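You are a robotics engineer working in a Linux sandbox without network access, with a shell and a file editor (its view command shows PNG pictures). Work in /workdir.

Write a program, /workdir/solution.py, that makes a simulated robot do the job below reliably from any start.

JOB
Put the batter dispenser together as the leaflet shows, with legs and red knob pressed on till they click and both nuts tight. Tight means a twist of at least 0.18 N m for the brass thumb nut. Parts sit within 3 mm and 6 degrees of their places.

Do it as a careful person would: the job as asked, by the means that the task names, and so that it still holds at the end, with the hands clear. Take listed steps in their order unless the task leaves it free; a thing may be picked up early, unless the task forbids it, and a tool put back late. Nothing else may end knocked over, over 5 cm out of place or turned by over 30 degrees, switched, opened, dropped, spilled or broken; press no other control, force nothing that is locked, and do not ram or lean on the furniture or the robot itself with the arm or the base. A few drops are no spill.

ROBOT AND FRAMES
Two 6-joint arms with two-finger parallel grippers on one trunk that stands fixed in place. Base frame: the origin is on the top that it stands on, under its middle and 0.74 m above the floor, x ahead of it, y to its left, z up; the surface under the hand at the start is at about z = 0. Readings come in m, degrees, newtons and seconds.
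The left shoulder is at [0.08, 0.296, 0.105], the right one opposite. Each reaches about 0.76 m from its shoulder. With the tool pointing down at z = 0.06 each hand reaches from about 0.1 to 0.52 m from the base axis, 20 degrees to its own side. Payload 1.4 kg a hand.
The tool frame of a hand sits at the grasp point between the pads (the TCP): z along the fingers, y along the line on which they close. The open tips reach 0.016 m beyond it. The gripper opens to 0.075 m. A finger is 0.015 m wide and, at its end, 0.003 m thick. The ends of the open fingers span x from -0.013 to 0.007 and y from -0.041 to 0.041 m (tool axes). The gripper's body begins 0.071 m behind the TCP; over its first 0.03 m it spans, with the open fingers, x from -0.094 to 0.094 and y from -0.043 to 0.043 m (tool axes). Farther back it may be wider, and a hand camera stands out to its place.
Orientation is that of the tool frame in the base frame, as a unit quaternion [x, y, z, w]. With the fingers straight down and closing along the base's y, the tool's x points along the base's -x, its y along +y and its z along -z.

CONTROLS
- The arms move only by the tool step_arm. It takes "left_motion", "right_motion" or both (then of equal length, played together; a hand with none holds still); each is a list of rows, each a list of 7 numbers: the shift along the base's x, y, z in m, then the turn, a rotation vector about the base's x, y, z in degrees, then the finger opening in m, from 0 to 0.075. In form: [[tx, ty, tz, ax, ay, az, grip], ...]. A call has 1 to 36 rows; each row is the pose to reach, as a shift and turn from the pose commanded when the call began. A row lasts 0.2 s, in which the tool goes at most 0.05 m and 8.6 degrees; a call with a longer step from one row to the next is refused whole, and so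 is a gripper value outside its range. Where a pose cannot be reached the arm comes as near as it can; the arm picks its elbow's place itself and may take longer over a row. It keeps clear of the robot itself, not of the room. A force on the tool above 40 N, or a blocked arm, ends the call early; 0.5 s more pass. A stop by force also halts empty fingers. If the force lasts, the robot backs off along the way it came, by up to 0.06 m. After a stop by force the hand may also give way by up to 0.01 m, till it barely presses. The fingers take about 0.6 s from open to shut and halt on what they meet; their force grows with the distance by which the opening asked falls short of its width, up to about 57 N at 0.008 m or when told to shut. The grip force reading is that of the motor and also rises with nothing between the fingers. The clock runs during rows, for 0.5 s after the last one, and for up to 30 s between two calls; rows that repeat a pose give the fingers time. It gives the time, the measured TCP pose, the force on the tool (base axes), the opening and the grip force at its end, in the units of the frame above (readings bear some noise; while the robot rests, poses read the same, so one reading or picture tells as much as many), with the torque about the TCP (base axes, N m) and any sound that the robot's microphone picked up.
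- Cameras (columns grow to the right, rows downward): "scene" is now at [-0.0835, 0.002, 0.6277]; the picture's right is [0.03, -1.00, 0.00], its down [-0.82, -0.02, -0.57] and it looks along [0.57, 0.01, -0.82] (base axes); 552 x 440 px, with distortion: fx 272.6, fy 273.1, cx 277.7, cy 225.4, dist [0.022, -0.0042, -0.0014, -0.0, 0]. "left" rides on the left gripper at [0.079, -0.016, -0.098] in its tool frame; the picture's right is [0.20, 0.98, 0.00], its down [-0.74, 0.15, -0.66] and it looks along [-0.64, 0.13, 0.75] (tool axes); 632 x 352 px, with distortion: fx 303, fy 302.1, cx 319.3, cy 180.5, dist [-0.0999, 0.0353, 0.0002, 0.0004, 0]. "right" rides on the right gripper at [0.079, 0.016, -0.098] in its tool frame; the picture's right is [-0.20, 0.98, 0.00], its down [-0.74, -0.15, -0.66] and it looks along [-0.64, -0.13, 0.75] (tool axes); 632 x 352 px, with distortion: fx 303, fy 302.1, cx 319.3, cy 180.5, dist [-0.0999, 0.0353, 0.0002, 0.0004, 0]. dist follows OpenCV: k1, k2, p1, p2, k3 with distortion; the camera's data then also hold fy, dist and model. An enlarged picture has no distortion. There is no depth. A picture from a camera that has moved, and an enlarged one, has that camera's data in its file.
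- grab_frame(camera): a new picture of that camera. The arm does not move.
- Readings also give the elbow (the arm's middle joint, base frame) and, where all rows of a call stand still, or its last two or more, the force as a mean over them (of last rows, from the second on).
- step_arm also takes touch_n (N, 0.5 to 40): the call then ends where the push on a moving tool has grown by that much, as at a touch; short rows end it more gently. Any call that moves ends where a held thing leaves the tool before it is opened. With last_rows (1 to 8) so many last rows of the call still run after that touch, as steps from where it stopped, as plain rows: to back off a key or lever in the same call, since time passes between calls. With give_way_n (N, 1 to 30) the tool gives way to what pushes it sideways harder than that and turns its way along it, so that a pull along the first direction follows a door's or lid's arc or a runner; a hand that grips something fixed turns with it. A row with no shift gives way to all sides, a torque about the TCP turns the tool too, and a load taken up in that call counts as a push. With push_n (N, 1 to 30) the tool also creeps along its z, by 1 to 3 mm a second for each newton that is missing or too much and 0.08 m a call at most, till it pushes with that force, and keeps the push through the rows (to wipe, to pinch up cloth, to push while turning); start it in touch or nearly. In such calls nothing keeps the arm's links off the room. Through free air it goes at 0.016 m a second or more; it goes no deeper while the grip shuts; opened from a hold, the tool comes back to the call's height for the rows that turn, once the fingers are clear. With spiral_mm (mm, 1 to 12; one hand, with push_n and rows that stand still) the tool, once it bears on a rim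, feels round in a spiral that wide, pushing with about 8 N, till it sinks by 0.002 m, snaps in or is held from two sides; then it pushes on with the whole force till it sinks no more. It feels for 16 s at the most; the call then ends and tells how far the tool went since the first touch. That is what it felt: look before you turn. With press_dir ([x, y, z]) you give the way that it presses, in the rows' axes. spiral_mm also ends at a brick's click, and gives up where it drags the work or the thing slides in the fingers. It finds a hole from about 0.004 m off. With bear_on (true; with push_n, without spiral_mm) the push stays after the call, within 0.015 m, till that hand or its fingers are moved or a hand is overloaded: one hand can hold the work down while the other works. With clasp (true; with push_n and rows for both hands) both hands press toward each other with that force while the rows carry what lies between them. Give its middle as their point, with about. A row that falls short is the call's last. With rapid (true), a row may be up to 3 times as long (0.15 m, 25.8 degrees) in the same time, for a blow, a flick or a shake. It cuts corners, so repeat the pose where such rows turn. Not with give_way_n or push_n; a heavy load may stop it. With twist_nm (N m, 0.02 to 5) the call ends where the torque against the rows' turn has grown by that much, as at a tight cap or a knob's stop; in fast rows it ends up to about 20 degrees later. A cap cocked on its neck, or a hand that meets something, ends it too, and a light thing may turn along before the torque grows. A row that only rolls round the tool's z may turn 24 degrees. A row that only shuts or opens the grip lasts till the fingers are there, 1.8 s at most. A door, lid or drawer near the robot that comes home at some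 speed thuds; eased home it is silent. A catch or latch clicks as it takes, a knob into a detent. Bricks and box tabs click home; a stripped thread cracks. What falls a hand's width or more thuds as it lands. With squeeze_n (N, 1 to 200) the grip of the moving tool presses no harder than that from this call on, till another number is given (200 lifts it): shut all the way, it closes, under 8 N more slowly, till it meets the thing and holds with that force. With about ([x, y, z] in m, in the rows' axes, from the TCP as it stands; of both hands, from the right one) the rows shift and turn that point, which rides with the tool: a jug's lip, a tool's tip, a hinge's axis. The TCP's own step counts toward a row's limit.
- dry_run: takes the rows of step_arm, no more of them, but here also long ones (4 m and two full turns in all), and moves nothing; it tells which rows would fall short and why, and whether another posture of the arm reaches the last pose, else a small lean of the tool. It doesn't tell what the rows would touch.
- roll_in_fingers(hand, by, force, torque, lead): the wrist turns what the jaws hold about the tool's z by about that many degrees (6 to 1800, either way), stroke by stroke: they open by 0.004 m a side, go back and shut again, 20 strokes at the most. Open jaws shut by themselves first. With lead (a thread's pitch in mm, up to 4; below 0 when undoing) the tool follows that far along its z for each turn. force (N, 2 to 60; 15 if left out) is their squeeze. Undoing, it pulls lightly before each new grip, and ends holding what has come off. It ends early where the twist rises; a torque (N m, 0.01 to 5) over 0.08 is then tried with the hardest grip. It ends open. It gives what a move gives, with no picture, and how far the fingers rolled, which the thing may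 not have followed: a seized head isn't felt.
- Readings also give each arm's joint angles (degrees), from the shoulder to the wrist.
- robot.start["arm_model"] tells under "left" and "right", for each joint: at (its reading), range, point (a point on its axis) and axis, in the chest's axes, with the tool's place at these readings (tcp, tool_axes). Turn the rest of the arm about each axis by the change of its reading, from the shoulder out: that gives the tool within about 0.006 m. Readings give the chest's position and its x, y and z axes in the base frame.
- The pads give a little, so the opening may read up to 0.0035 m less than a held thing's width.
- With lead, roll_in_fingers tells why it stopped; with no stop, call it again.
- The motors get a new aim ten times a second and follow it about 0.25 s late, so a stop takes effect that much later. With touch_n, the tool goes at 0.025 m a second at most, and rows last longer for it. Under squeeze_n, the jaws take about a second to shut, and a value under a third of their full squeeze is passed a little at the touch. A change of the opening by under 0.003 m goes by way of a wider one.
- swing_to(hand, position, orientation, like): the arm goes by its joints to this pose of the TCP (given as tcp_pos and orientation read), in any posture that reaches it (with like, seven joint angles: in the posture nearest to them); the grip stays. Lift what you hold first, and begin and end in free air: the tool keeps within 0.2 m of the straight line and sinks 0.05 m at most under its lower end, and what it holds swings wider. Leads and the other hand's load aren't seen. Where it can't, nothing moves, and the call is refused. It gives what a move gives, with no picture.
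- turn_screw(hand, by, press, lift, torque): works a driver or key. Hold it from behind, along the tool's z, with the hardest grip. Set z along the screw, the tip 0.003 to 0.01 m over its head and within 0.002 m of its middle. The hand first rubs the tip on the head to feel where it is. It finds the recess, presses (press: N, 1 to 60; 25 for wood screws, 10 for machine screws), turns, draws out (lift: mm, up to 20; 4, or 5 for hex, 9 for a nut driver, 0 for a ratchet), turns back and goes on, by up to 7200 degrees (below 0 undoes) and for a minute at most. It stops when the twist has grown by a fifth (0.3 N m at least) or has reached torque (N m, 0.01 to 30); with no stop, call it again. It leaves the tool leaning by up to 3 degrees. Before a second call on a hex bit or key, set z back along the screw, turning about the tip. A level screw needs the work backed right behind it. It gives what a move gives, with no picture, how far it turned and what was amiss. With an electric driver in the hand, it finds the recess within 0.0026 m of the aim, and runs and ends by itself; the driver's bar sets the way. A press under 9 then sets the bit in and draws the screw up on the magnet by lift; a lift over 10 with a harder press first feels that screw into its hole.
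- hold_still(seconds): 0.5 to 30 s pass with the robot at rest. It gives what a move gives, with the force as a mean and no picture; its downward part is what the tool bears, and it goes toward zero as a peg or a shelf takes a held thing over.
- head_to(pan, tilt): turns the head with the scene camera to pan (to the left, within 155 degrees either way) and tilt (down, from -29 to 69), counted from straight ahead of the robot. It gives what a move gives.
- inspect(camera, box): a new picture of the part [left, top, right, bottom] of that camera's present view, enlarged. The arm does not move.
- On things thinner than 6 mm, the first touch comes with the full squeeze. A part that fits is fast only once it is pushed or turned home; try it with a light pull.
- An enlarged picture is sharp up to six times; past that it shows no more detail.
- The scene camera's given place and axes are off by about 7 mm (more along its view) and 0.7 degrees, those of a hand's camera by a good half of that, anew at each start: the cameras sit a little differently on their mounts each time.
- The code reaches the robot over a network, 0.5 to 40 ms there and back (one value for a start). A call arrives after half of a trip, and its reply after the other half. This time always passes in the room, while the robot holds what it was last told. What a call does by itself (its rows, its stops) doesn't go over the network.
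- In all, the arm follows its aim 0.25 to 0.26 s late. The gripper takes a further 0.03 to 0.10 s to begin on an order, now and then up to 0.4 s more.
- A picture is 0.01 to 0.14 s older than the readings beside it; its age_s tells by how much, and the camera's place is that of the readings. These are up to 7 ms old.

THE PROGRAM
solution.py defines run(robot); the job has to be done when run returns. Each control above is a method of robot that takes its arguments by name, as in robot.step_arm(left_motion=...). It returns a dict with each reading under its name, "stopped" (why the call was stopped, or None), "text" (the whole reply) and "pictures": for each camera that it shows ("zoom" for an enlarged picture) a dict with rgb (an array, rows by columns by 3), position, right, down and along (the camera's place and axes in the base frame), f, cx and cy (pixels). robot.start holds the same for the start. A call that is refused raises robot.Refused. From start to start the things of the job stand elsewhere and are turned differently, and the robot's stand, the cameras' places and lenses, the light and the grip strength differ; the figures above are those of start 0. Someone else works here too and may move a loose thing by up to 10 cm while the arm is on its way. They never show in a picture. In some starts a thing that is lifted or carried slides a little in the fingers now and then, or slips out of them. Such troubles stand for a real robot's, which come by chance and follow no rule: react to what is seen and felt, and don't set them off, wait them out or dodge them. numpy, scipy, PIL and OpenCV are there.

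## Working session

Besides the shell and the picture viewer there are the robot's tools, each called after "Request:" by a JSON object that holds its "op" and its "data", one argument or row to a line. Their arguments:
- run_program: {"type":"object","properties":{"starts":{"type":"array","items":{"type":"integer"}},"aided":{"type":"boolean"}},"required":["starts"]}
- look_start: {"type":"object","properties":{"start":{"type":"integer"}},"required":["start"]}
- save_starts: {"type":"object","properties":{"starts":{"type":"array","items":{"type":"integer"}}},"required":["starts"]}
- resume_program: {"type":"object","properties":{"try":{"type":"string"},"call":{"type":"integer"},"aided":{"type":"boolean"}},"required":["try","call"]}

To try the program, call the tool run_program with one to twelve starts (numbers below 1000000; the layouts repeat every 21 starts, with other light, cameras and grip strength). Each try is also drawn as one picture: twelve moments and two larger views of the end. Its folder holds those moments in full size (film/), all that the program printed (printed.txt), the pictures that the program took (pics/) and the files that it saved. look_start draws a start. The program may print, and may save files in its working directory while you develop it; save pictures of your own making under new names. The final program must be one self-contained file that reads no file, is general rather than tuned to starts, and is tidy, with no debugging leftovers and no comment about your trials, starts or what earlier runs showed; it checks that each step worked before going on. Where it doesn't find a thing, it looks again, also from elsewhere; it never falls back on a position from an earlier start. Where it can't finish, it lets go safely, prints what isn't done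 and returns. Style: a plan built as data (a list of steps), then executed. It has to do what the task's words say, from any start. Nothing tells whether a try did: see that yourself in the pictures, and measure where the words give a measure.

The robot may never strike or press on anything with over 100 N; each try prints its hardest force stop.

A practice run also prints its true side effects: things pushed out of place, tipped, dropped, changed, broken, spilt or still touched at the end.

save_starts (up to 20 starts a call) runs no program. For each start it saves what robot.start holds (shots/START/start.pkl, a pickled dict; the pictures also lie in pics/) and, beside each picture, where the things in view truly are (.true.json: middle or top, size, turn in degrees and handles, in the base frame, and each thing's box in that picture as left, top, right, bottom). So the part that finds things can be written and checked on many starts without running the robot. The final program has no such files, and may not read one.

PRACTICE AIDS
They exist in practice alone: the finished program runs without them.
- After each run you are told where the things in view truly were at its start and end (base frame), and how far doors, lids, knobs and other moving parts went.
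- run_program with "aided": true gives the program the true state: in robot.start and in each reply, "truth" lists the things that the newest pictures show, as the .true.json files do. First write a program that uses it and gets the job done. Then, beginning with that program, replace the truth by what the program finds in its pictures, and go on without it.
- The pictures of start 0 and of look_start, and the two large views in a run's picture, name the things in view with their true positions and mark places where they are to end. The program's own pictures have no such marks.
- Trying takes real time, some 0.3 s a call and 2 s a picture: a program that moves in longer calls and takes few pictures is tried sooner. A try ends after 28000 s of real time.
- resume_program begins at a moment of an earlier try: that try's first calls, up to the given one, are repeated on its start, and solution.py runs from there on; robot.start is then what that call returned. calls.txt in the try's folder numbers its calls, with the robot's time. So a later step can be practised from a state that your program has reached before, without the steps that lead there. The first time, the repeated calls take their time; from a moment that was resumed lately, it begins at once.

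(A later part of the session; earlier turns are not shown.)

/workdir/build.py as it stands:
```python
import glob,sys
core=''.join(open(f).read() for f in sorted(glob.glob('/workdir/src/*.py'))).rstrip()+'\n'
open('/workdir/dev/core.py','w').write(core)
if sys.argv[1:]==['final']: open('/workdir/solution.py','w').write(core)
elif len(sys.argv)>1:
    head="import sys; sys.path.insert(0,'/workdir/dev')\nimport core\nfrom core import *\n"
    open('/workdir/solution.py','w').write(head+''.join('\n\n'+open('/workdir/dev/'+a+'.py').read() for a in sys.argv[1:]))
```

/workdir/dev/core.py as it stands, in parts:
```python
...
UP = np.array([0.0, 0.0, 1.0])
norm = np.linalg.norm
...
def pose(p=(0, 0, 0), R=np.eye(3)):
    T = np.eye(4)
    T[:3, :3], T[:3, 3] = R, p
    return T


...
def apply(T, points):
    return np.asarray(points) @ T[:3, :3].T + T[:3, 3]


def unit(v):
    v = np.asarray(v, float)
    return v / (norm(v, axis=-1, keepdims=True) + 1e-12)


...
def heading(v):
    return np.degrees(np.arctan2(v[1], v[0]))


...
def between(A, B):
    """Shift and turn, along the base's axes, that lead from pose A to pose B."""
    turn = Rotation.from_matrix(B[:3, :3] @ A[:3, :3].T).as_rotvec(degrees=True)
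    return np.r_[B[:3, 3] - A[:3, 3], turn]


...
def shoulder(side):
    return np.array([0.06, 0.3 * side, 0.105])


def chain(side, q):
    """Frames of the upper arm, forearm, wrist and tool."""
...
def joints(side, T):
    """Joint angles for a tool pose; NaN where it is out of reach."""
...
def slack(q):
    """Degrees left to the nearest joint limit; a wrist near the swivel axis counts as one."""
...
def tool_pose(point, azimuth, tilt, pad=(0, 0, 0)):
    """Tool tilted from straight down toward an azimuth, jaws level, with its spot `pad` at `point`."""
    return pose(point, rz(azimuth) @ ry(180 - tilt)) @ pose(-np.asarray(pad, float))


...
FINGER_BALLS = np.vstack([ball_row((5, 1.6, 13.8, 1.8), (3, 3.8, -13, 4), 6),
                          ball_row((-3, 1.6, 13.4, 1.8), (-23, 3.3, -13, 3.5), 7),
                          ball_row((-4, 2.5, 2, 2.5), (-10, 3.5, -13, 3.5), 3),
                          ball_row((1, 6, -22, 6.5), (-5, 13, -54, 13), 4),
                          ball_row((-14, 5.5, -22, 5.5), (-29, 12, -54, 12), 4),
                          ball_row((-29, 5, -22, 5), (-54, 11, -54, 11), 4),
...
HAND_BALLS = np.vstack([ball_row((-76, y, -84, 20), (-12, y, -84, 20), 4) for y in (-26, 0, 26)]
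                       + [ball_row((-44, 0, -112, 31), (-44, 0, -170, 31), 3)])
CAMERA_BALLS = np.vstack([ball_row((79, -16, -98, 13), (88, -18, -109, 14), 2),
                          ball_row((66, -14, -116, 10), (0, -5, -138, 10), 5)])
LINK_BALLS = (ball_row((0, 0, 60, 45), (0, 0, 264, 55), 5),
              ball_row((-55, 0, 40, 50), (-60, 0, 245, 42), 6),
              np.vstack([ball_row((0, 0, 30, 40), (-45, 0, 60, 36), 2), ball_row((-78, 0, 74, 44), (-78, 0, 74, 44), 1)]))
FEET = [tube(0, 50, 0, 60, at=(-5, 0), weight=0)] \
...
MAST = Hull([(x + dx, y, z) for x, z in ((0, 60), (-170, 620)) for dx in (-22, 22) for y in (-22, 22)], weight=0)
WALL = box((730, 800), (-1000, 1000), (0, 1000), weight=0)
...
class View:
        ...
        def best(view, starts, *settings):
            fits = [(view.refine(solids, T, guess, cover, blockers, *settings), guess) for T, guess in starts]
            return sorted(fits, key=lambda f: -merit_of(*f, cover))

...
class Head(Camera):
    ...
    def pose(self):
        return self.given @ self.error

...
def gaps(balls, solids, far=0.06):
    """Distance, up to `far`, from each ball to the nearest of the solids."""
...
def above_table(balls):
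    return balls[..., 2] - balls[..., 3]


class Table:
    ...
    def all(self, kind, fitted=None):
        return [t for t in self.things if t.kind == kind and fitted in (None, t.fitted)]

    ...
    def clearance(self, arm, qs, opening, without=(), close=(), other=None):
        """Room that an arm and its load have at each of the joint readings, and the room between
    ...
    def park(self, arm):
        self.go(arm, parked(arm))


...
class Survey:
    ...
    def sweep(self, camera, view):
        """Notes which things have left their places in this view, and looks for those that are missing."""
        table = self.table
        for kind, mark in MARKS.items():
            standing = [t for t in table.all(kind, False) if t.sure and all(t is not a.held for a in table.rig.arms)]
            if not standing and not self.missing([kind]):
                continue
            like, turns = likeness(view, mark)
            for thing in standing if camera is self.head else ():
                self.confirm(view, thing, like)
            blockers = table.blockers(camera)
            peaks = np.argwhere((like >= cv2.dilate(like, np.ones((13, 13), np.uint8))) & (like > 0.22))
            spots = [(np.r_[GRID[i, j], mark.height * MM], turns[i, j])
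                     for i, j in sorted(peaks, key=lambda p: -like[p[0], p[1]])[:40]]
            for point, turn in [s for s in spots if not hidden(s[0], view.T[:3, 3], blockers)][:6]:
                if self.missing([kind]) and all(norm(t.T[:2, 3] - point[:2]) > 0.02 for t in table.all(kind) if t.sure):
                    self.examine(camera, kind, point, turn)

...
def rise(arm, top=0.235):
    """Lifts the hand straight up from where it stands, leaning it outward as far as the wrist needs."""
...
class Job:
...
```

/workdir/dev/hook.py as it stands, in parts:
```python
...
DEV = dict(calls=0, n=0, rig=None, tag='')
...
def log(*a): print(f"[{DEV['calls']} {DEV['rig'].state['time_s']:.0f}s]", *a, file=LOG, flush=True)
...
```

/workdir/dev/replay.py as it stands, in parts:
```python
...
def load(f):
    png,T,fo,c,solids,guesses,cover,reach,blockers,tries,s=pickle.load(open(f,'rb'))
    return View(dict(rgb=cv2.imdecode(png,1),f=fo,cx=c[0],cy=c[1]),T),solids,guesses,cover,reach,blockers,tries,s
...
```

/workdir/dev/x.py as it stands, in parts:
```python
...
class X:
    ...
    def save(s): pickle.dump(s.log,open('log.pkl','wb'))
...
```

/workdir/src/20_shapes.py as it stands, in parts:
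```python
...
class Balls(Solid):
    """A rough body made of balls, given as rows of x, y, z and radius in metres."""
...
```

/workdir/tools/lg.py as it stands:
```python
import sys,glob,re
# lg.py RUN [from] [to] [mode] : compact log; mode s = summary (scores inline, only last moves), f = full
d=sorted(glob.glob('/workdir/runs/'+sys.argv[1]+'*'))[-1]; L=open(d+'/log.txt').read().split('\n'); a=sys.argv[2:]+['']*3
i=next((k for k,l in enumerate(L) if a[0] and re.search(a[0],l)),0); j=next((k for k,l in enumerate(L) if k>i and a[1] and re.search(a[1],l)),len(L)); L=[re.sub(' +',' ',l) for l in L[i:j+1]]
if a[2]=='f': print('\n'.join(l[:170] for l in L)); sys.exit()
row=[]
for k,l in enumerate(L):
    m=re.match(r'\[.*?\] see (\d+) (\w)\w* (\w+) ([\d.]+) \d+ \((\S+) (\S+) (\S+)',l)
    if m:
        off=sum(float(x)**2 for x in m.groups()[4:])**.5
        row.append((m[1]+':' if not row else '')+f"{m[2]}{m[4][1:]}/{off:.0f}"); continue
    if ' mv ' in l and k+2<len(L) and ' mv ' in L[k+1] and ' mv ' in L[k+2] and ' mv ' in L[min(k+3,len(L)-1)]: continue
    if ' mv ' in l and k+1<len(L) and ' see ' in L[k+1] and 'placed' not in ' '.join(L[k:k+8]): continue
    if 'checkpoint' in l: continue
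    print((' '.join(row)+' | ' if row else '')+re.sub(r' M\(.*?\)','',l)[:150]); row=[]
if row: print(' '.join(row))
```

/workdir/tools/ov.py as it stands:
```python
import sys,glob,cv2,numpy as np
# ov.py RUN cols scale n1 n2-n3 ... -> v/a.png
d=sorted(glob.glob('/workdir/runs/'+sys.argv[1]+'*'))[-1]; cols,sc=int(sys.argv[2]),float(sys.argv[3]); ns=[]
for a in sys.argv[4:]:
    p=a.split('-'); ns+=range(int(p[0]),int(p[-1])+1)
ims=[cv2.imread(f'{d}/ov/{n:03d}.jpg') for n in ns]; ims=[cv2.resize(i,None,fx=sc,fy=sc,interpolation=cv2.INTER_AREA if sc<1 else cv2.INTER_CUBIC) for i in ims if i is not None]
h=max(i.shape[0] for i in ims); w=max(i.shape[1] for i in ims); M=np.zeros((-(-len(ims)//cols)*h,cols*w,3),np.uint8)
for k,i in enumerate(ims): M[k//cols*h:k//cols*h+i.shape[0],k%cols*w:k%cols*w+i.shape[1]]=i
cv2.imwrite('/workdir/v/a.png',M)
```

```bash
cd /workdir && grep -h "reply" runs/029_start1/log.txt | grep -v snap | cut -c1-520 | head -3; grep -h "reply" runs/029_start8/log.txt | grep -v snap | cut -c1-620 | head -3;  grep -c "out of reach" runs/029_start*/log.txt; python3 tools/ov.py 029_start8 4 0.62 126-133
```

```text
[346 553s]    reply step_arm None {'left hand out of reach, approached as far as the arm can': "row 13 (row 13: the arm would meet the robot's body; short by 0.006 m and 1.0 degrees)"}
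[350 563s]    reply step_arm None {'left hand out of reach, approached as far as the arm can': "row 16 (row 16: the arm would meet the robot's body; short by 0.017 m and 2.0 degrees)"}
[354 573s]    reply step_arm None {'left hand out of reach, approached as far as the arm can': "row 16 (row 16: the arm would meet the robot's body; short by 0.014 m and 2.0 degrees)"}
[230 354s]    reply step_arm stopped in row 1 (left hand): the force on the tool passed its limit at 40 N (the readings are from after the stop); the commanded pose is now the measured one {'stopped in row 1 (left hand)': 'the force on the tool passed its limit at 40 N (the readings are from after the stop); the commanded pose is now the measured one'}
[247 383s]    reply step_arm None {'left hand out of reach, approached as far as the arm can': "row 12 (row 12: the arm would meet the robot's body; short by 0.004 m and 0.0 degrees)"}
[249 384s]    reply step_arm None {'left hand out of reach, approached as far as the arm can': "row 2 (row 2: the arm would meet the robot's body; short by 0.009 m and 0.0 degrees)"}
runs/029_start0/log.txt:0
runs/029_start1/log.txt:8
runs/029_start2/log.txt:0
runs/029_start3/log.txt:0
runs/029_start4/log.txt:0
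runs/029_start5/log.txt:5
runs/029_start6/log.txt:0
runs/029_start7/log.txt:0
runs/029_start8/log.txt:30
runs/029_start9/log.txt:0
```

View /workdir/v/a.png

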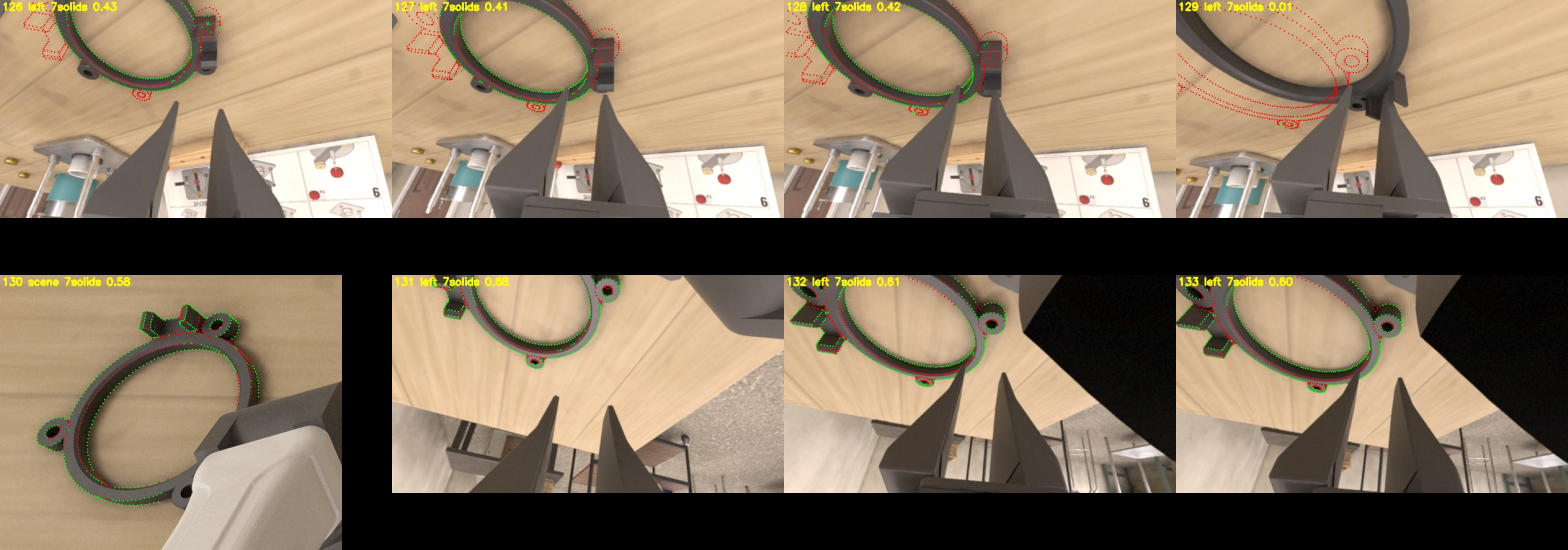

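```bash
cd /workdir && python3 tools/lg.py 029_start5 "STEP 14" | cut -c1-330 | head -12; python3 tools/lg.py 029_start8 "" "STEP 1 " | cut -c1-300; grep " see " runs/029_start8/log.txt | head -11 | cut -c1-100;  grep " see " runs/029_start3/log.txt | sed -n '1p;20,21p;31,32p' | cut -c1-100; python3 tools/lg.py 029_start7 "" "STEP 1 " | cut -c1-300;  python3 tools/lg.py 029_start0 "STEP 6" "STEP 7" | cut -c1-200 | head -8;  python3 tools/lg.py 029_start5 "STEP 8" "STEP 9" | cut -c1-200 | head -8
```

```text
[763 1346s] STEP 14 press on the knob
[764 1346s] HOLD knob 1.09 right 34 [120, 190] (114 -142 0)
323:r.78/5 r.03/2 | [769 1354s] MISS knob
[769 1354s] SETBACK the knob is not where it was
325:s.58/2 | [773 1360s] HOLD knob 1.09 right 34 [140, 190] (41 -141 0)
326:r.78/5 | [777 1370s] reply step_arm None {'right hand out of reach, approached as far as the arm can': "row 3 (row 3: the arm would meet the robot's body; shor
327:r.80/1 | [779 1371s] reply step_arm None {'right hand out of reach, approached as far as the arm can': "row 2 (row 2: the arm would meet the robot's body; shor
[780 1372s] reply step_arm None {'right hand out of reach, approached as far as the arm can': "row 2 (row 2: the arm would meet the robot's body; shor
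328:r.80/0 | [782 1374s] reply step_arm None {'right hand out of reach, approached as far as the arm can': "row 1 (row 1: the arm would meet the robot's body; shor
[783 1374s] reply step_arm None {'right hand out of reach, approached as far as the arm can': "row 1 (row 1: the arm would meet the robot's body; shor
329:r.81/0 | 
[0 0s] STEP 0 find the base and calibrate the arms
001:s.60/15 s.59/63 s.84/103 s.69/56 s.64/20 s.43/21 s.86/3 s.79/9 s.51/9 s.48/11 s.48/5 l.56/5 l.54/6 l.76/14 l.67/2 l.66/2 l.66/1 l.68/2 l.61/1 l.64/1 s.58/2 r.62/7 r.58/7 r.77/22 r.66/4 r.75/2 r.74/2 r.62/1 r.71/2 r.66/3 s.58/2 | [57 81s] STEP 1 set the cup into its seat
[7 12s]    see 001 scene grp5 0.60 660 (-10.3 -1.9 -11.1 -0.1 0.3 -100.6)
[8 12s]    see 002 scene grp2 0.59 333 (42.1 47.5 0.9 0.2 0.1 -88.8)
[9 12s]    see 003 scene leaflet 0.84 225 (-22.3 100.7 0.4 0.6 0.1 2.1)
[10 12s]    see 004 scene 2solids 0.69 651 (54.5 -11.8 -5.6 0.4 0.0 0.0)
[11 12s]    see 005 scene funnel 0.64 599 (-14.8 -12.8 -4.8 0.3 0.4 -89.8)
[12 12s]    see 006 scene 7solids 0.43 488 (20.3 6.6 2.0 0.5 0.6 -132.2)
[13 12s]    see 007 scene 1solids 0.86 176 (-0.3 -3.2 0.3 0.3 -0.2 0.0)
[14 12s]    see 008 scene grp4 0.79 319 (7.0 -2.2 -4.6 -0.0 0.0 5.9)
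[15 12s]    see 009 scene 1solids 0.51 82 (7.8 -3.7 -0.4 -0.0 0.0 0.0)
[16 12s]    see 010 scene 1solids 0.48 77 (9.6 -5.3 0.5 0.0 -0.0 0.0)
[17 12s]    see 011 scene 1solids 0.48 57 (4.8 1.3 -1.0 -0.0 -0.0 -0.0)
[7 12s]    see 001 scene grp5 0.71 656 (-8.3 3.1 -10.7 -0.3 0.5 -166.3)
[40 59s]    see 020 scene base 0.72 658 (-2.3 1.0 -1.1 -0.1 0.0 -0.0)
[43 61s]    see 021 scene grp5 0.73 656 (-15.7 9.3 -1.7 0.0 0.0 -166.3)
[73 107s]    see 031 scene base 0.71 658 (-1.8 0.6 -1.2 -0.1 -0.0 -0.0)
[76 109s]    see 032 scene grp5 0.72 656 (-15.7 9.3 -1.7 0.0 0.1 -166.3)
[0 0s] STEP 0 find the base and calibrate the arms
001:s.74/15 s.65/64 s.87/200 s.73/57 s.67/18 s.64/23 s.87/12 s.90/10 s.52/12 s.49/10 s.51/10 l.61/9 l.27/1 l.74/4 l.62/9 l.29/1 l.62/5 l.63/9 l.27/1 l.66/6 l.62/9 l.27/1 l.69/2 l.60/9 l.28/1 l.76/5 l.62/9 l.27/1 l.76/4 l.62/9 l.28/1 l.76/7 s.72/1 | [61 72s] SETBACK the left hand's camera doesn't fin
034:l.62/9 l.27/1 l.76/4 l.62/9 l.29/1 l.62/4 l.63/9 l.55/9 l.67/5 l.68/2 l.76/1 l.74/1 l.76/2 s.72/1 r.63/5 r.52/5 r.66/23 r.68/9 r.59/5 r.61/3 r.66/2 r.63/3 r.67/4 s.73/1 | [111 140s] STEP 1 set the cup into its seat
[223 335s] STEP 6 lay the ring on the legs
[224 335s] HOLD ring 1.16 left 20 [0, 0] (246 228 0)
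126:l.64/5 l.02/1 | [230 352s] MISS ring
[230 352s] SETBACK the ring is not where it was
128:s.54/27 | [234 356s] HOLD ring 1.16 left 20 [0, 0] (178 293 0)
129:l.64/6 l.64/1 l.57/1 l.55/0 | [247 380s] picked F(2.1 -0.7 -2.9) a-r(1.8 0.6 3.3) w7.8 off (0.3 0.0 0.6 -0.0 0.0 -0.0)
133:r.55/4 l.62/2 s.63/1 r.52/2 l.54/0 s.63/0 | [252 391s] measured True (-0.7 -2.5 29.8 1.3 1.3 2.1) slid (-1.6 0.1 -0.0 -0.4 0.2 -2.0) local (-0.9 -1.4 -1.2 0.4 -0.2 0.2)
[253 399s] mv 4 (0.7 0.9 23.4 0.3 -0.2 0.4) F(-0.5 -1.0 -0.4) a-r(-0.7 -0.7 0.4) w7.8
[287 454s] STEP 8 stand the plunger in the funnel
[288 454s] HOLD plunger 1.03 left 45 [60, 120] (428 298 4)
161:l.29/3 | [292 469s] MISS plunger
[292 469s] SETBACK the plunger is not where it was
162:s.68/58 | [296 474s] HOLD plunger 1.02 left 49 [60, 130] (428 293 4)
163:l.38/2 l.47/1 l.46/1 l.54/0 | [313 501s] picked F(0.0 0.5 -0.4) a-r(0.1 0.1 5.6) w8.7 off (-0.3 0.0 0.1 -0.0 -0.1 0.0)
167:r.61/5 l.00/0 s.61/2 r.59/4 s.62/5 | [318 511s] measured True (-7.2 0.2 122.9 1.0 1.6 -0.0) slid (1.0 -1.7 -1.0 0.4 0.6 -0.5) local (-3.4 -2.6 -0.1 -0.0 0.1 0.0)
[319 517s] mv 12 (-0.5 -0.9 38.6 -0.3 -0.1 0.2) F(-0.1 -1.0 0.8) a-r(0.8 0.7 -0.2) w8.7
```

```bash
cd /workdir && cat > dev/e7.py <<'E'
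def run(robot):
    job = Job(robot); rig = job.rig; DEV['rig'] = rig
    for arm in rig.arms: rise(arm)
    for arm in rig.arms: job.table.park(arm)
    rnd = np.random.default_rng(int(abs(rig.arms[0].lens['f']) * 1000)); out = []; t0 = time.time()
    while len(out) < 420 and time.time() - t0 < 420:
        arm = rig.arms[rnd.integers(2)]; s = arm.side
        p = np.array([rnd.uniform(-.02, .3), s * rnd.uniform(-.15, .62), rnd.choice([.01, .01, .06, .15, .22])])
        if rnd.random() < .5: p[1] = s * (.3 + rnd.choice([-1, 1]) * rnd.uniform(.08, .25))
        T = tool_pose(p, heading(p - shoulder(s)) + rnd.uniform(-130, 130), rnd.uniform(-25, 68)); q1 = joints(s, T)
        if slack(q1) < 2: continue
        d = unit((p - shoulder(s)) * [1, 1, 0]); T0 = pose(d * rnd.uniform(.03, .12) + UP * rnd.uniform(0, .1) + [rnd.uniform(0, .08), 0, 0]) @ T; q0 = joints(s, T0)
        if slack(q0) < 2: continue
        room = job.table.clearance(arm, [q0, q1], .04, close=[WALL])[0]
        qp = joints(s, arm.aim); up = q0 + [0, -15, -15, 0, 0, 0]; up[0] = q0[0]
        qs = list(np.linspace(qp, up, 9)[1:]) + list(np.linspace(up, q0, 4)[1:]) + list(np.linspace(q0, q1, 26)[1:])
        op = float(rnd.choice([.02, .045, .075]))
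        rows = [[*map(float, between(arm.aim, chain(s, q)[3])), op] for q in qs]
        try: r = robot.dry_run(**{arm.name + '_motion': rows})
        except robot.Refused as e: out.append((s, qs, op, 'REF ' + str(e))); continue
        out.append((s, qs, op, r['text']))
        if len(out) == 1: log(list(r.keys()))
    pickle.dump(out, open('dry.pkl', 'wb')); log(len(out), rig.state['time_s'], robot.hold_still(seconds=.5)['time_s'])
E
python3 build.py hook e7
```

```text
(no output)
```

Request:
{"op": "run_program", "data": {
  "starts": [7,1],
  "aided": true
}}

```text
start 7: the program ran to its end; ended at 33 s after 425 calls; force stops 0; side effects: none; picture: runs/030_start7/film.png
truly, at the start (base frame, m): dispenser base middle [0.523, 0.082, 0.012], turned -90.0 degrees; carrier ring middle [0.207, 0.369, 0.014], turned 93.0 degrees; batter funnel middle [0.398, -0.23, 0.07], turned -91.0 degrees; valve plunger middle [0.373, 0.21, 0.078], turned -92.0 degrees; guide bar middle [0.227, 0.21, 0.005], turned -169.0 degrees; dispenser leg middle [0.379, 0.354, 0.075], turned -92.0 degrees; dispenser leg middle [0.377, 0.306, 0.075], turned -92.0 degrees; dispenser leg middle [0.375, 0.258, 0.075], turned -92.0 degrees; brass thumb nut middle [0.309, -0.059, 0.007], turned -95.0 degrees; brass thumb nut middle [0.138, 0.105, 0.007], turned -144.0 degrees; red plunger knob middle [0.32, 0.122, 0.013], turned 137.0 degrees; drying block middle [0.376, 0.282, 0.011], turned -92.0 degrees; funnel rest middle [0.399, -0.185, 0.038], turned -81.0 degrees; dispenser leaflet middle [0.548, 0.45, 0.133], turned -85.0 degrees
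truly, at the end (base frame, m): dispenser base middle [0.523, 0.082, 0.012], turned -90.0 degrees; drip cup middle [0.297, 0.515, 0.018], turned 17.0 degrees; carrier ring middle [0.207, 0.369, 0.014], turned 93.0 degrees; batter funnel middle [0.398, -0.23, 0.07], turned -91.0 degrees; valve plunger middle [0.373, 0.21, 0.078], turned -92.0 degrees; guide bar middle [0.227, 0.21, 0.005], turned -169.0 degrees; dispenser leg middle [0.379, 0.354, 0.075], turned -92.0 degrees; dispenser leg middle [0.377, 0.306, 0.075], turned -92.0 degrees; dispenser leg middle [0.375, 0.258, 0.075], turned -92.0 degrees; brass thumb nut middle [0.309, -0.059, 0.007], turned -95.0 degrees; brass thumb nut middle [0.138, 0.105, 0.007], turned -144.0 degrees; red plunger knob middle [0.32, 0.122, 0.013], turned 137.0 degrees

start 1: the program ran to its end; ended at 21 s after 425 calls; force stops 0; side effects: none; picture: runs/030_start1/film.png
truly, at the start (base frame, m): dispenser base middle [0.432, 0.051, 0.012], turned -91.0 degrees; drip cup middle [0.332, 0.498, 0.018], turned 8.0 degrees; carrier ring middle [0.262, 0.302, 0.014], turned -78.0 degrees; batter funnel middle [0.497, -0.238, 0.07], turned -118.0 degrees; valve plunger middle [0.43, 0.247, 0.078], turned -103.0 degrees; guide bar middle [0.189, 0.08, 0.005], turned 112.0 degrees; dispenser leg middle [0.463, 0.387, 0.075], turned -103.0 degrees; dispenser leg middle [0.452, 0.34, 0.075], turned -103.0 degrees; dispenser leg middle [0.441, 0.293, 0.075], turned -103.0 degrees; brass thumb nut middle [0.233, -0.055, 0.007], turned 86.0 degrees; brass thumb nut middle [0.278, -0.036, 0.007], turned 91.0 degrees; funnel rest middle [0.518, -0.199, 0.038], turned -108.0 degrees; drying block middle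 [0.447, 0.317, 0.011], turned -103.0 degrees; dispenser leaflet middle [0.616, 0.366, 0.133], turned -91.0 degrees
truly, at the end (base frame, m): dispenser base middle [0.432, 0.051, 0.012], turned -91.0 degrees; drip cup middle [0.332, 0.498, 0.018], turned 8.0 degrees; carrier ring middle [0.262, 0.302, 0.014], turned -78.0 degrees; batter funnel middle [0.497, -0.238, 0.07], turned -118.0 degrees; valve plunger middle [0.43, 0.247, 0.078], turned -103.0 degrees; guide bar middle [0.189, 0.08, 0.005], turned 112.0 degrees; dispenser leg middle [0.463, 0.387, 0.075], turned -103.0 degrees; dispenser leg middle [0.452, 0.34, 0.075], turned -103.0 degrees; dispenser leg middle [0.441, 0.293, 0.075], turned -103.0 degrees; brass thumb nut middle [0.233, -0.055, 0.007], turned 86.0 degrees; brass thumb nut middle [0.278, -0.036, 0.007], turned 91.0 degrees; red plunger knob middle [0.161, -0.356, 0.013], turned 16.0 degrees
```

```bash
cd /workdir && cat runs/030_start7/log.txt | cut -c1-300; cd dev; python3 - <<'E'
import pickle,re,collections
D=pickle.load(open('../runs/030_start7/dry.pkl','rb'))+pickle.load(open('../runs/030_start1/dry.pkl','rb'))
C=collections.Counter(re.sub(r'[-\d.]+','#',d[3])[:330] for d in D)
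for k,v in C.most_common(8): print(v,repr(k))
print([d[3] for d in D if 'body' in d[3]][3])
E
```

```text
[4 11s] ['stopped', 'text', 'left hand would fall short', 'truth', 'pictures']
[4 11s] 420 11.3 33.2
588 'every row is in reach'
9 "right hand would fall short: row #, #, #, #, # (row #: the arm would meet the robot's body; short by # m and # degrees; no clear posture reaches the last pose from here; it does with the tool turned by [#, #, #] degrees about the base axes)"
7 "left hand would fall short: row #, #, #, #, #, #, #, #, #, #, #, # (row #: the arm would meet the robot's body; short by # m and # degrees; no clear posture reaches the last pose from here)"
6 "right hand would fall short: row #, #, #, #, #, # (row #: the arm would meet the robot's body; short by # m and # degrees; no clear posture reaches the last pose from here)"
6 "left hand would fall short: row #, #, #, # (row #: the arm would meet the robot's body; short by # m and # degrees; no clear posture reaches the last pose from here; it does with the tool turned by [#, #, #] degrees about the base axes)"
6 "right hand would fall short: row #, #, #, #, #, #, #, #, #, #, #, #, #, #, #, #, #, #, #, #, #, #, #, #, #, #, #, #, # (row #: the arm would meet the robot's body; short by # m and # degrees; no clear posture reaches the last pose from here; it does with the tool turned by [#, #, #] degrees about the base axes)"
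6 "right hand would fall short: row #, #, #, #, #, #, #, #, #, #, #, #, #, #, #, #, #, #, #, #, #, #, #, #, #, #, # (row #: the arm would meet the robot's body; short by # m and # degrees; no clear posture reaches the last pose from here; it does with the tool turned by [#, #, #] degrees about the base axes)"
5 "left hand would fall short: row #, #, #, #, #, #, #, #, #, #, # (row #: the arm would meet the robot's body; short by # m and # degrees; no clear posture reaches the last pose from here)"
right hand would fall short: row 11, 29, 30, 31, 32, 33, 34, 35, 36 (row 11: the arm would meet the robot's body; short by 0.049 m and 274.0 degrees; no clear posture reaches the last pose from here; it does with the tool turned by [-9.0, 12.0, 1.0] degrees about the base axes)
```

```bash
cd /workdir/dev; cat > t3.py <<'E'
from u import *
import re
D=pickle.load(open('../runs/030_start7/dry.pkl','rb'))+pickle.load(open('../runs/030_start1/dry.pkl','rb'))
X=[]
for k,(s,qs,op,t) in enumerate(D):
    if t.startswith('REF'): continue
    m=re.search(r'short: row ([\d, ]+) \(',t); bad=set(map(int,m[1].split(','))) if m else set()
    if m and 'body' not in t: continue
    for i in range(11,36):
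        if slack(qs[i])>2: X.append((k,i,s,*qs[i],op,i+1 in bad))
X=np.array(X); np.save('/workdir/dev/dry.npy',X); print(X.shape,X[:,-1].sum())
def parts(s,q,op):
    *links,tool=chain(s,q); f=FINGER_BALLS+[0,op/2,0,0]
    P=lambda T,b:np.c_[apply(T,b[:,:3]),b[:,3]]
    return dict(fing=P(tool,np.vstack([f,f*[1,-1,1,1]])),hand=P(tool,HAND_BALLS),cam=P(tool,CAMERA_BALLS*[1,s,1,1]),upper=P(links[0],LINK_BALLS[0]),fore=P(links[1],LINK_BALLS[1]),wrist=P(links[2],LINK_BALLS[2]))
# transitions
for j in range(1,len(X)):
    if X[j,0]==X[j-1,0] and X[j,1]==X[j-1,1]+1 and X[j,-1] and not X[j-1,-1]:
        s,q,op=X[j,2],X[j,3:9],X[j,9]; p=parts(s,q,op); best=[]
        for n in ('fing','hand','cam','wrist','fore'):
            for m,sol in (('trunk',FEET[:1]),('post',FEET[1:3]),('plate',FEET[3:]),('mast',[MAST]),('upper',[Balls(p['upper'])]),('fore',[Balls(p['fore'])])):
                if m=='fore' and n in('wrist','fore','hand') or m=='upper' and n=='fore': continue
                g=gaps(p[n],sol,.3); i=g.argmin(); best.append((g[i],n,m,p[n][i]))
        best.sort(key=lambda b:b[0]); b=best[0]
        print(f'{b[1]}-{b[2]}',f'{b[0]*1e3:.0f}',(b[3][:3]*[1,s,1]*1e3).round().astype(int),f'{best[1][1]}-{best[1][2]} {best[1][0]*1e3:.0f}')
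E
python3 t3.py > t3.txt; head -1 t3.txt; tail -n +2 t3.txt | awk '{a[$1]=a[$1]" "$2} END{for(k in a) print k":"a[k]}'
```

```text
(20450, 11) 3177.0
fing-trunk: -5 -5 12 -5 -2 -1 -5 -2 12 -1 -2 -1
cam-plate: 32 10 32 10
cam-mast: -7 -3 -9 10 -7 -6 -7 10
cam-trunk: -8 11 -8 11
wrist-mast: -7 2 -17 -10 2 -19 -14
fing-mast: 13 22 13 25
hand-post: 19 32 18 32 29 15 19 32 18 4 32 29 15
cam-upper: -6 16 0 -9 -8 -6 16 0 -9 -8
fing-post: 11 14 24 7 17 28 11 14 24 7 17 28
cam-post: -2 3 14 -1 1 8 16 11 32 15 14 3 18 7 9 -2 10 9 18 13 4 -2 3 14 5 1 8 16 15 32 15 16 3 18 7 9 -2 8 9 18 10 1
hand-mast: 7 38 3 38
fing-plate: 25 28 24 23 16 25 0 35 36 28 22 14 3 34 20 22 21 17 32 18 16 23 15 4 18 5 25 28 27 23 16 28 0 35 36 25 22 13 3 34 18 22 9 21 17 32 18 16 23 18 4 18 4
```

```bash
cd /workdir/dev; tail -n +2 t3.txt | head -66 | sort | awk '{$1=$1};1' | paste - - | column -t -s$'\t' | cut -c1-140
```

```text
bash: column: command not found
```

View /workdir/runs/029_start5/film.png

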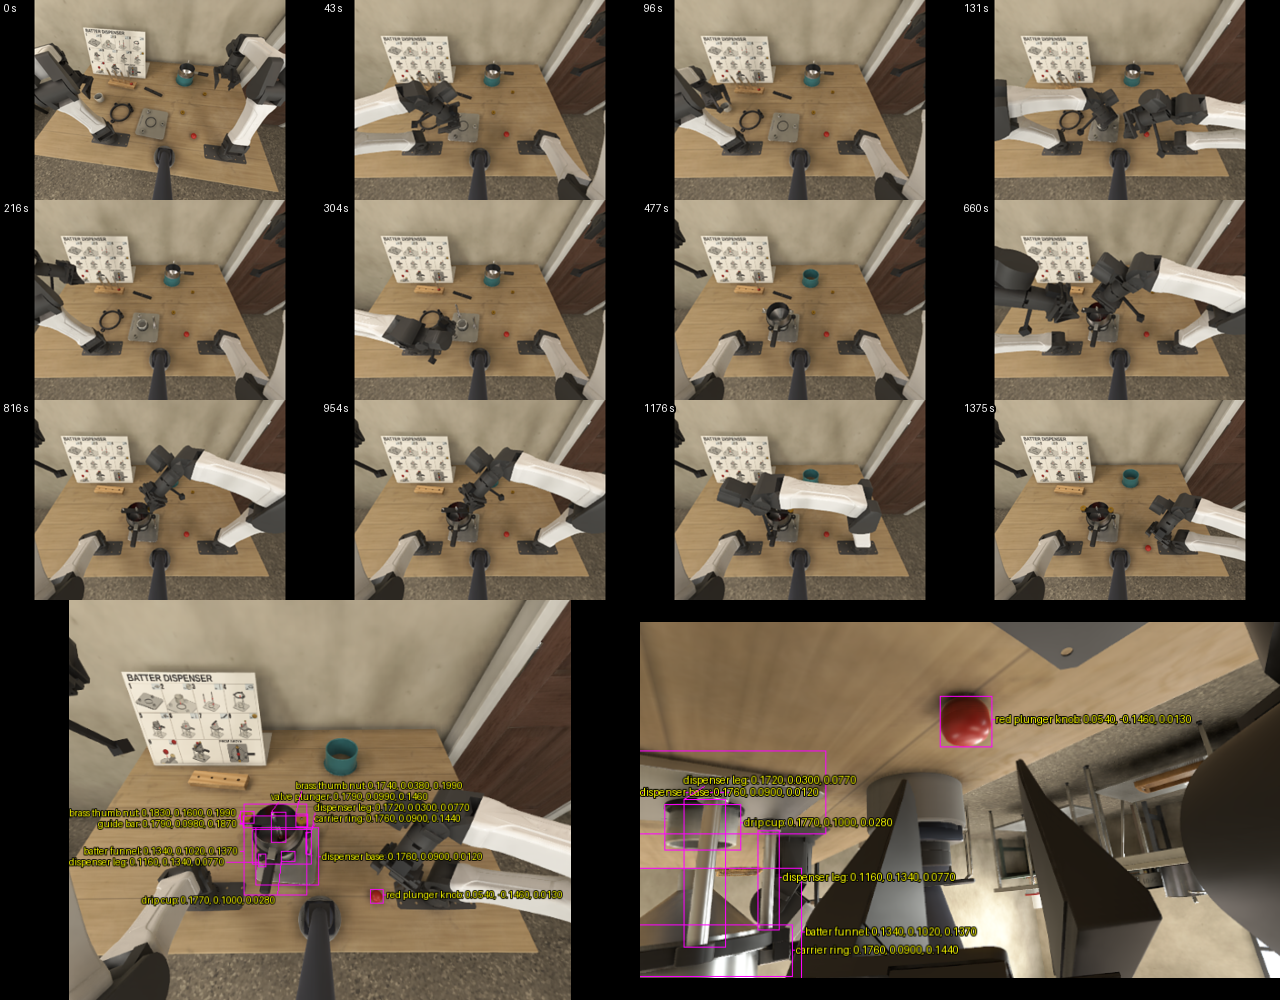

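```bash
cd /workdir/dev; tail -n +2 t3.txt | head -66 | sort | awk '{$1=$1};1' | paste - - | cut -c1-140
```

```text
cam-mast -3 [-25 11 252] cam-fore 70	cam-mast -7 [-14 -17 201] fing-trunk 5
cam-post -1 [ 67 243 150] cam-upper 4	cam-post -2 [ 83 349 150] cam-upper 15
cam-post -2 [ 94 257 150] cam-upper 8	cam-post 1 [ 80 360 141] cam-upper 15
cam-post 10 [ 31 365 87] hand-post 25	cam-post 11 [125 333 67] cam-plate 45
cam-post 14 [ 97 233 115] cam-upper 39	cam-post 14 [124 342 95] cam-upper 50
cam-post 15 [116 247 83] cam-upper 59	cam-post 16 [ 54 378 84] cam-upper 59
cam-post 18 [ 57 380 102] cam-upper 40	cam-post 3 [ 72 364 120] cam-upper 23
cam-post 3 [ 82 246 153] cam-upper 3	cam-post 32 [ 43 392 71] cam-plate 48
cam-post 7 [ 99 243 122] cam-upper 15	cam-post 8 [ 65 231 106] cam-upper 26
cam-post 9 [125 327 120] cam-upper 21	cam-trunk -8 [-26 -50 42] hand-mast -4
cam-trunk 11 [57 41 32] fing-trunk 14	cam-upper -6 [ 91 347 159] cam-post 3
cam-upper -8 [128 298 154] cam-post 10	cam-upper -9 [ 53 273 184] cam-post 23
cam-upper 0 [102 271 174] cam-post 12	cam-upper 16 [ -8 310 185] cam-post 28
fing-mast 13 [ 29 -47 106] hand-mast 15	fing-mast 22 [ 41 -47 101] hand-mast 29
fing-plate 0 [ 84 211 8] cam-post 4	fing-plate 14 [ -4 400 22] fing-post 45
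fing-plate 15 [108 181 21] hand-post 35	fing-plate 16 [ 82 179 25] cam-trunk 45
fing-plate 16 [112 417 21] fing-post 29	fing-plate 17 [111 214 21] fing-post 31
fing-plate 18 [112 201 10] hand-post 37	fing-plate 20 [ 83 425 28] cam-fore 60
fing-plate 21 [117 427 29] cam-post 35	fing-plate 22 [ 24 431 34] cam-plate 48
fing-plate 22 [ 43 173 30] fing-trunk 44	fing-plate 23 [ 54 418 31] fing-post 46
fing-plate 23 [122 177 35] hand-post 60	fing-plate 24 [ 65 173 30] fing-mast 47
fing-plate 25 [ 69 427 32] cam-fore 58	fing-plate 25 [119 173 9] hand-post 48
fing-plate 28 [ 46 433 41] cam-fore 53	fing-plate 28 [ 99 433 35] hand-post 56
fing-plate 3 [ 97 401 10] fing-post 49	fing-plate 32 [ 97 438 39] hand-post 42
fing-plate 34 [100 191 42] fing-post 43	fing-plate 35 [ 32 440 40] hand-post 60
fing-plate 36 [ 56 445 53] cam-fore 46	fing-post 11 [ 96 362 125] fing-upper 27
fing-trunk -2 [ 48 -26 63] cam-mast -0	fing-trunk -5 [ 10 -54 59] hand-mast 12
fing-trunk -5 [35 5 57] fing-mast 10	fing-trunk -5 [38 17 54] fing-mast 12
fing-trunk 12 [ 44 -42 21] fing-mast 16	hand-mast 38 [ 64 -18 122] fing-trunk 39
hand-mast 7 [ 24 49 118] fing-mast 19	hand-post 18 [ 70 217 154] fing-post 20
hand-post 19 [147 291 132] cam-post 30	hand-post 29 [142 352 142] fing-post 38
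hand-post 32 [111 217 154] fing-post 40	hand-post 32 [159 307 100] fing-post 43
wrist-mast -7 [-34 -25 359] hand-mast -5	wrist-mast 2 [ 16 68 212] fing-post 19
```

```bash
cd /workdir/dev; cat > t4.py <<'E'
from u import *
X=np.load('dry.npy'); X=X[:len(X)//2+200]
def parts(s,q,op):
    *links,tool=chain(s,q); f=FINGER_BALLS+[0,op/2,0,0]
    P=lambda T,b:np.c_[apply(T,b[:,:3]),b[:,3]]
    return P(tool,np.vstack([f,f*[1,-1,1,1],HAND_BALLS,CAMERA_BALLS*[1,s,1,1]])),P(links[0],LINK_BALLS[0]),np.vstack([P(links[1],LINK_BALLS[1]),P(links[2],LINK_BALLS[2])])
H,U,W=map(np.array,zip(*[parts(x[2],x[3:9],x[9]) for x in X])); y=X[:,-1]>0
ok=above_table(H).min(1)>-.004; H,U,W,y,X=H[ok],U[ok],W[ok],y[ok],X[ok]
own=(norm(H[:,:,None,:3]-U[:,None,:,:3],axis=3)-H[:,:,None,3]-U[:,None,:,3]).min((1,2))
F=dict(trunk=gaps(H,FEET[:1]).min(1),post=gaps(H,FEET[1:3]).min(1),plate=gaps(H,FEET[3:]).min(1),mast=gaps(H,[MAST]).min(1),wm=gaps(W,[MAST]).min(1),own=own)
lim=dict(trunk=15,post=34,plate=37,mast=15,wm=5,own=5)
bins=[-99,-5,0,5,10,15,20,25,30,35,40,50,999]
print('      ',bins)
for k,v in F.items():
    rest=np.all([F[j]*1e3>lim[j] for j in F if j!=k],0); i=np.digitize(v[rest]*1e3,bins)
    print(k,' '.join(f'{y[rest][i==b].sum()}/{(i==b).sum()}' for b in range(1,len(bins))))
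E
python3 t4.py
```

```text
       [-99, -5, 0, 5, 10, 15, 20, 25, 30, 35, 40, 50, 999]
trunk 0/0 1/3 0/11 1/9 6/26 1/19 0/28 5/28 3/28 2/34 0/87 13/7567
post 50/50 25/25 28/32 25/31 29/46 16/55 8/53 6/60 2/61 1/69 1/172 22/7539
plate 0/0 8/8 8/8 20/22 29/40 21/40 17/53 15/70 11/78 5/95 0/200 21/7529
mast 21/22 5/8 9/18 17/40 10/37 8/35 4/46 4/39 3/48 3/63 0/118 2/7442
wm 33/44 1/3 1/4 2/5 1/3 0/4 0/11 0/8 0/14 2/11 7/33 12/7702
own 0/0 0/0 0/0 0/3 0/3 1/11 1/13 0/18 0/26 0/35 0/113 22/7569
```

```bash
cd /workdir; cat > tools/stat.py <<'E'
import sys,glob,re,numpy as np
# stat.py RUN: per step duration, first slid, entries, placed offsets
for d in sorted(glob.glob('/workdir/runs/'+sys.argv[1]+'*'),key=lambda d:int(d.split('start')[1])):
    out=[]; first=False
    for l in open(d+'/log.txt'):
        m=re.search(r'STEP (\d+)',l)
        if m: out.append(f'|{m[1]}')
        if 'picked' in l: first=True
        m=re.search(r'slid \((.*?)\)',l)
        if m:
            v=np.array(m[1].split(),float); a,b=np.linalg.norm(v[:3]),np.linalg.norm(v[3:])
            if b>3.5 or a>4+b*1.5: out.append(f's{a:.0f}/{b:.0f}')
        if 'entered False' in l: out.append('e')
        if 'measured False' in l: out.append('m')
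        if 'PUTBY' in l: out.append('P')
        if 'thud' in l: out.append('THUD')
        if 'out of reach' in l and 'SETBACK' not in l: out.append('r')
        if 'passed its limit' in l: out.append('F40')
        if 'left the' in l or 'leaves' in l: out.append('LOST')
        m=re.search(r'placed (\(.*?\)|None)',l)
        if m:
            if m[1]=='None': out.append('pNone')
            else:
                v=np.array(m[1][1:-1].split(),float); a,b=np.linalg.norm(v[:3]),np.linalg.norm(v[3:])
                if a>2 or b>3: out.append(f'p{a:.1f}/{b:.0f}')
        m=re.search(r'SETBACK (.*)',l)
        if m: out.append('['+m[1][4:30]+']')
    s=' '.join(out); s=re.sub(r'(\|\d+ )+(?=\|)','',s); s=re.sub(r'(r ){2,}','rr ',s); s=re.sub(r'(e ){4,}','eeee ',s)
    print(d.split('start')[1],s[:420])
E
python3 tools/stat.py 029
```

```text
0 |5 s4/0 |6 [ring is not where it was] |9 P |10 e e e [nut doesn't go home] eeee [nut doesn't go home] eeee [nut doesn't go home] e e e [nut doesn't go home]
1 |7 s9/4 |9 r [left arm was stopped on it] r [left arm was stopped on it] r [left arm was stopped on it] r [left arm was stopped on it]
2 |7 P |12 e e [nut doesn't go home] eeee [nut doesn't go home] eeee [nut doesn't go home] eeee [nut doesn't go home]
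3 |0 [base is not where it was] [base is not where it was] [base is not where it was] [base is not where it was]
4 |7 P [funnel doesn't go home] [funnel can't be set in as ] [funnel can't be set in as ] [funnel can't be set in as ]
5 |6 s3/4 |8 [plunger is not where it wa] s5/1 |14 [knob is not where it was] rr r
6 |12 eeee [nut doesn't go home] e e e [nut doesn't go home] [funnel is not where it was] [funnel is not where it was]
7 |0 [left hand's camera doesn't] |1 s15/1 |3 e |6 s2/5 |10 [nut doesn't go home] |15
8 |6 F40 [ring is not where it was] rr [ring is not where it was] rr [ring is not where it was] rr [ring is not where it was]
9 |0 [base is not where it was] |3 e |7 P s5/4 s8/1 s7/2 s6/1 [funnel doesn't go home] [funnel can't be set in as ] [funnel can't be set in as ] [funnel can't be set in as ]
```

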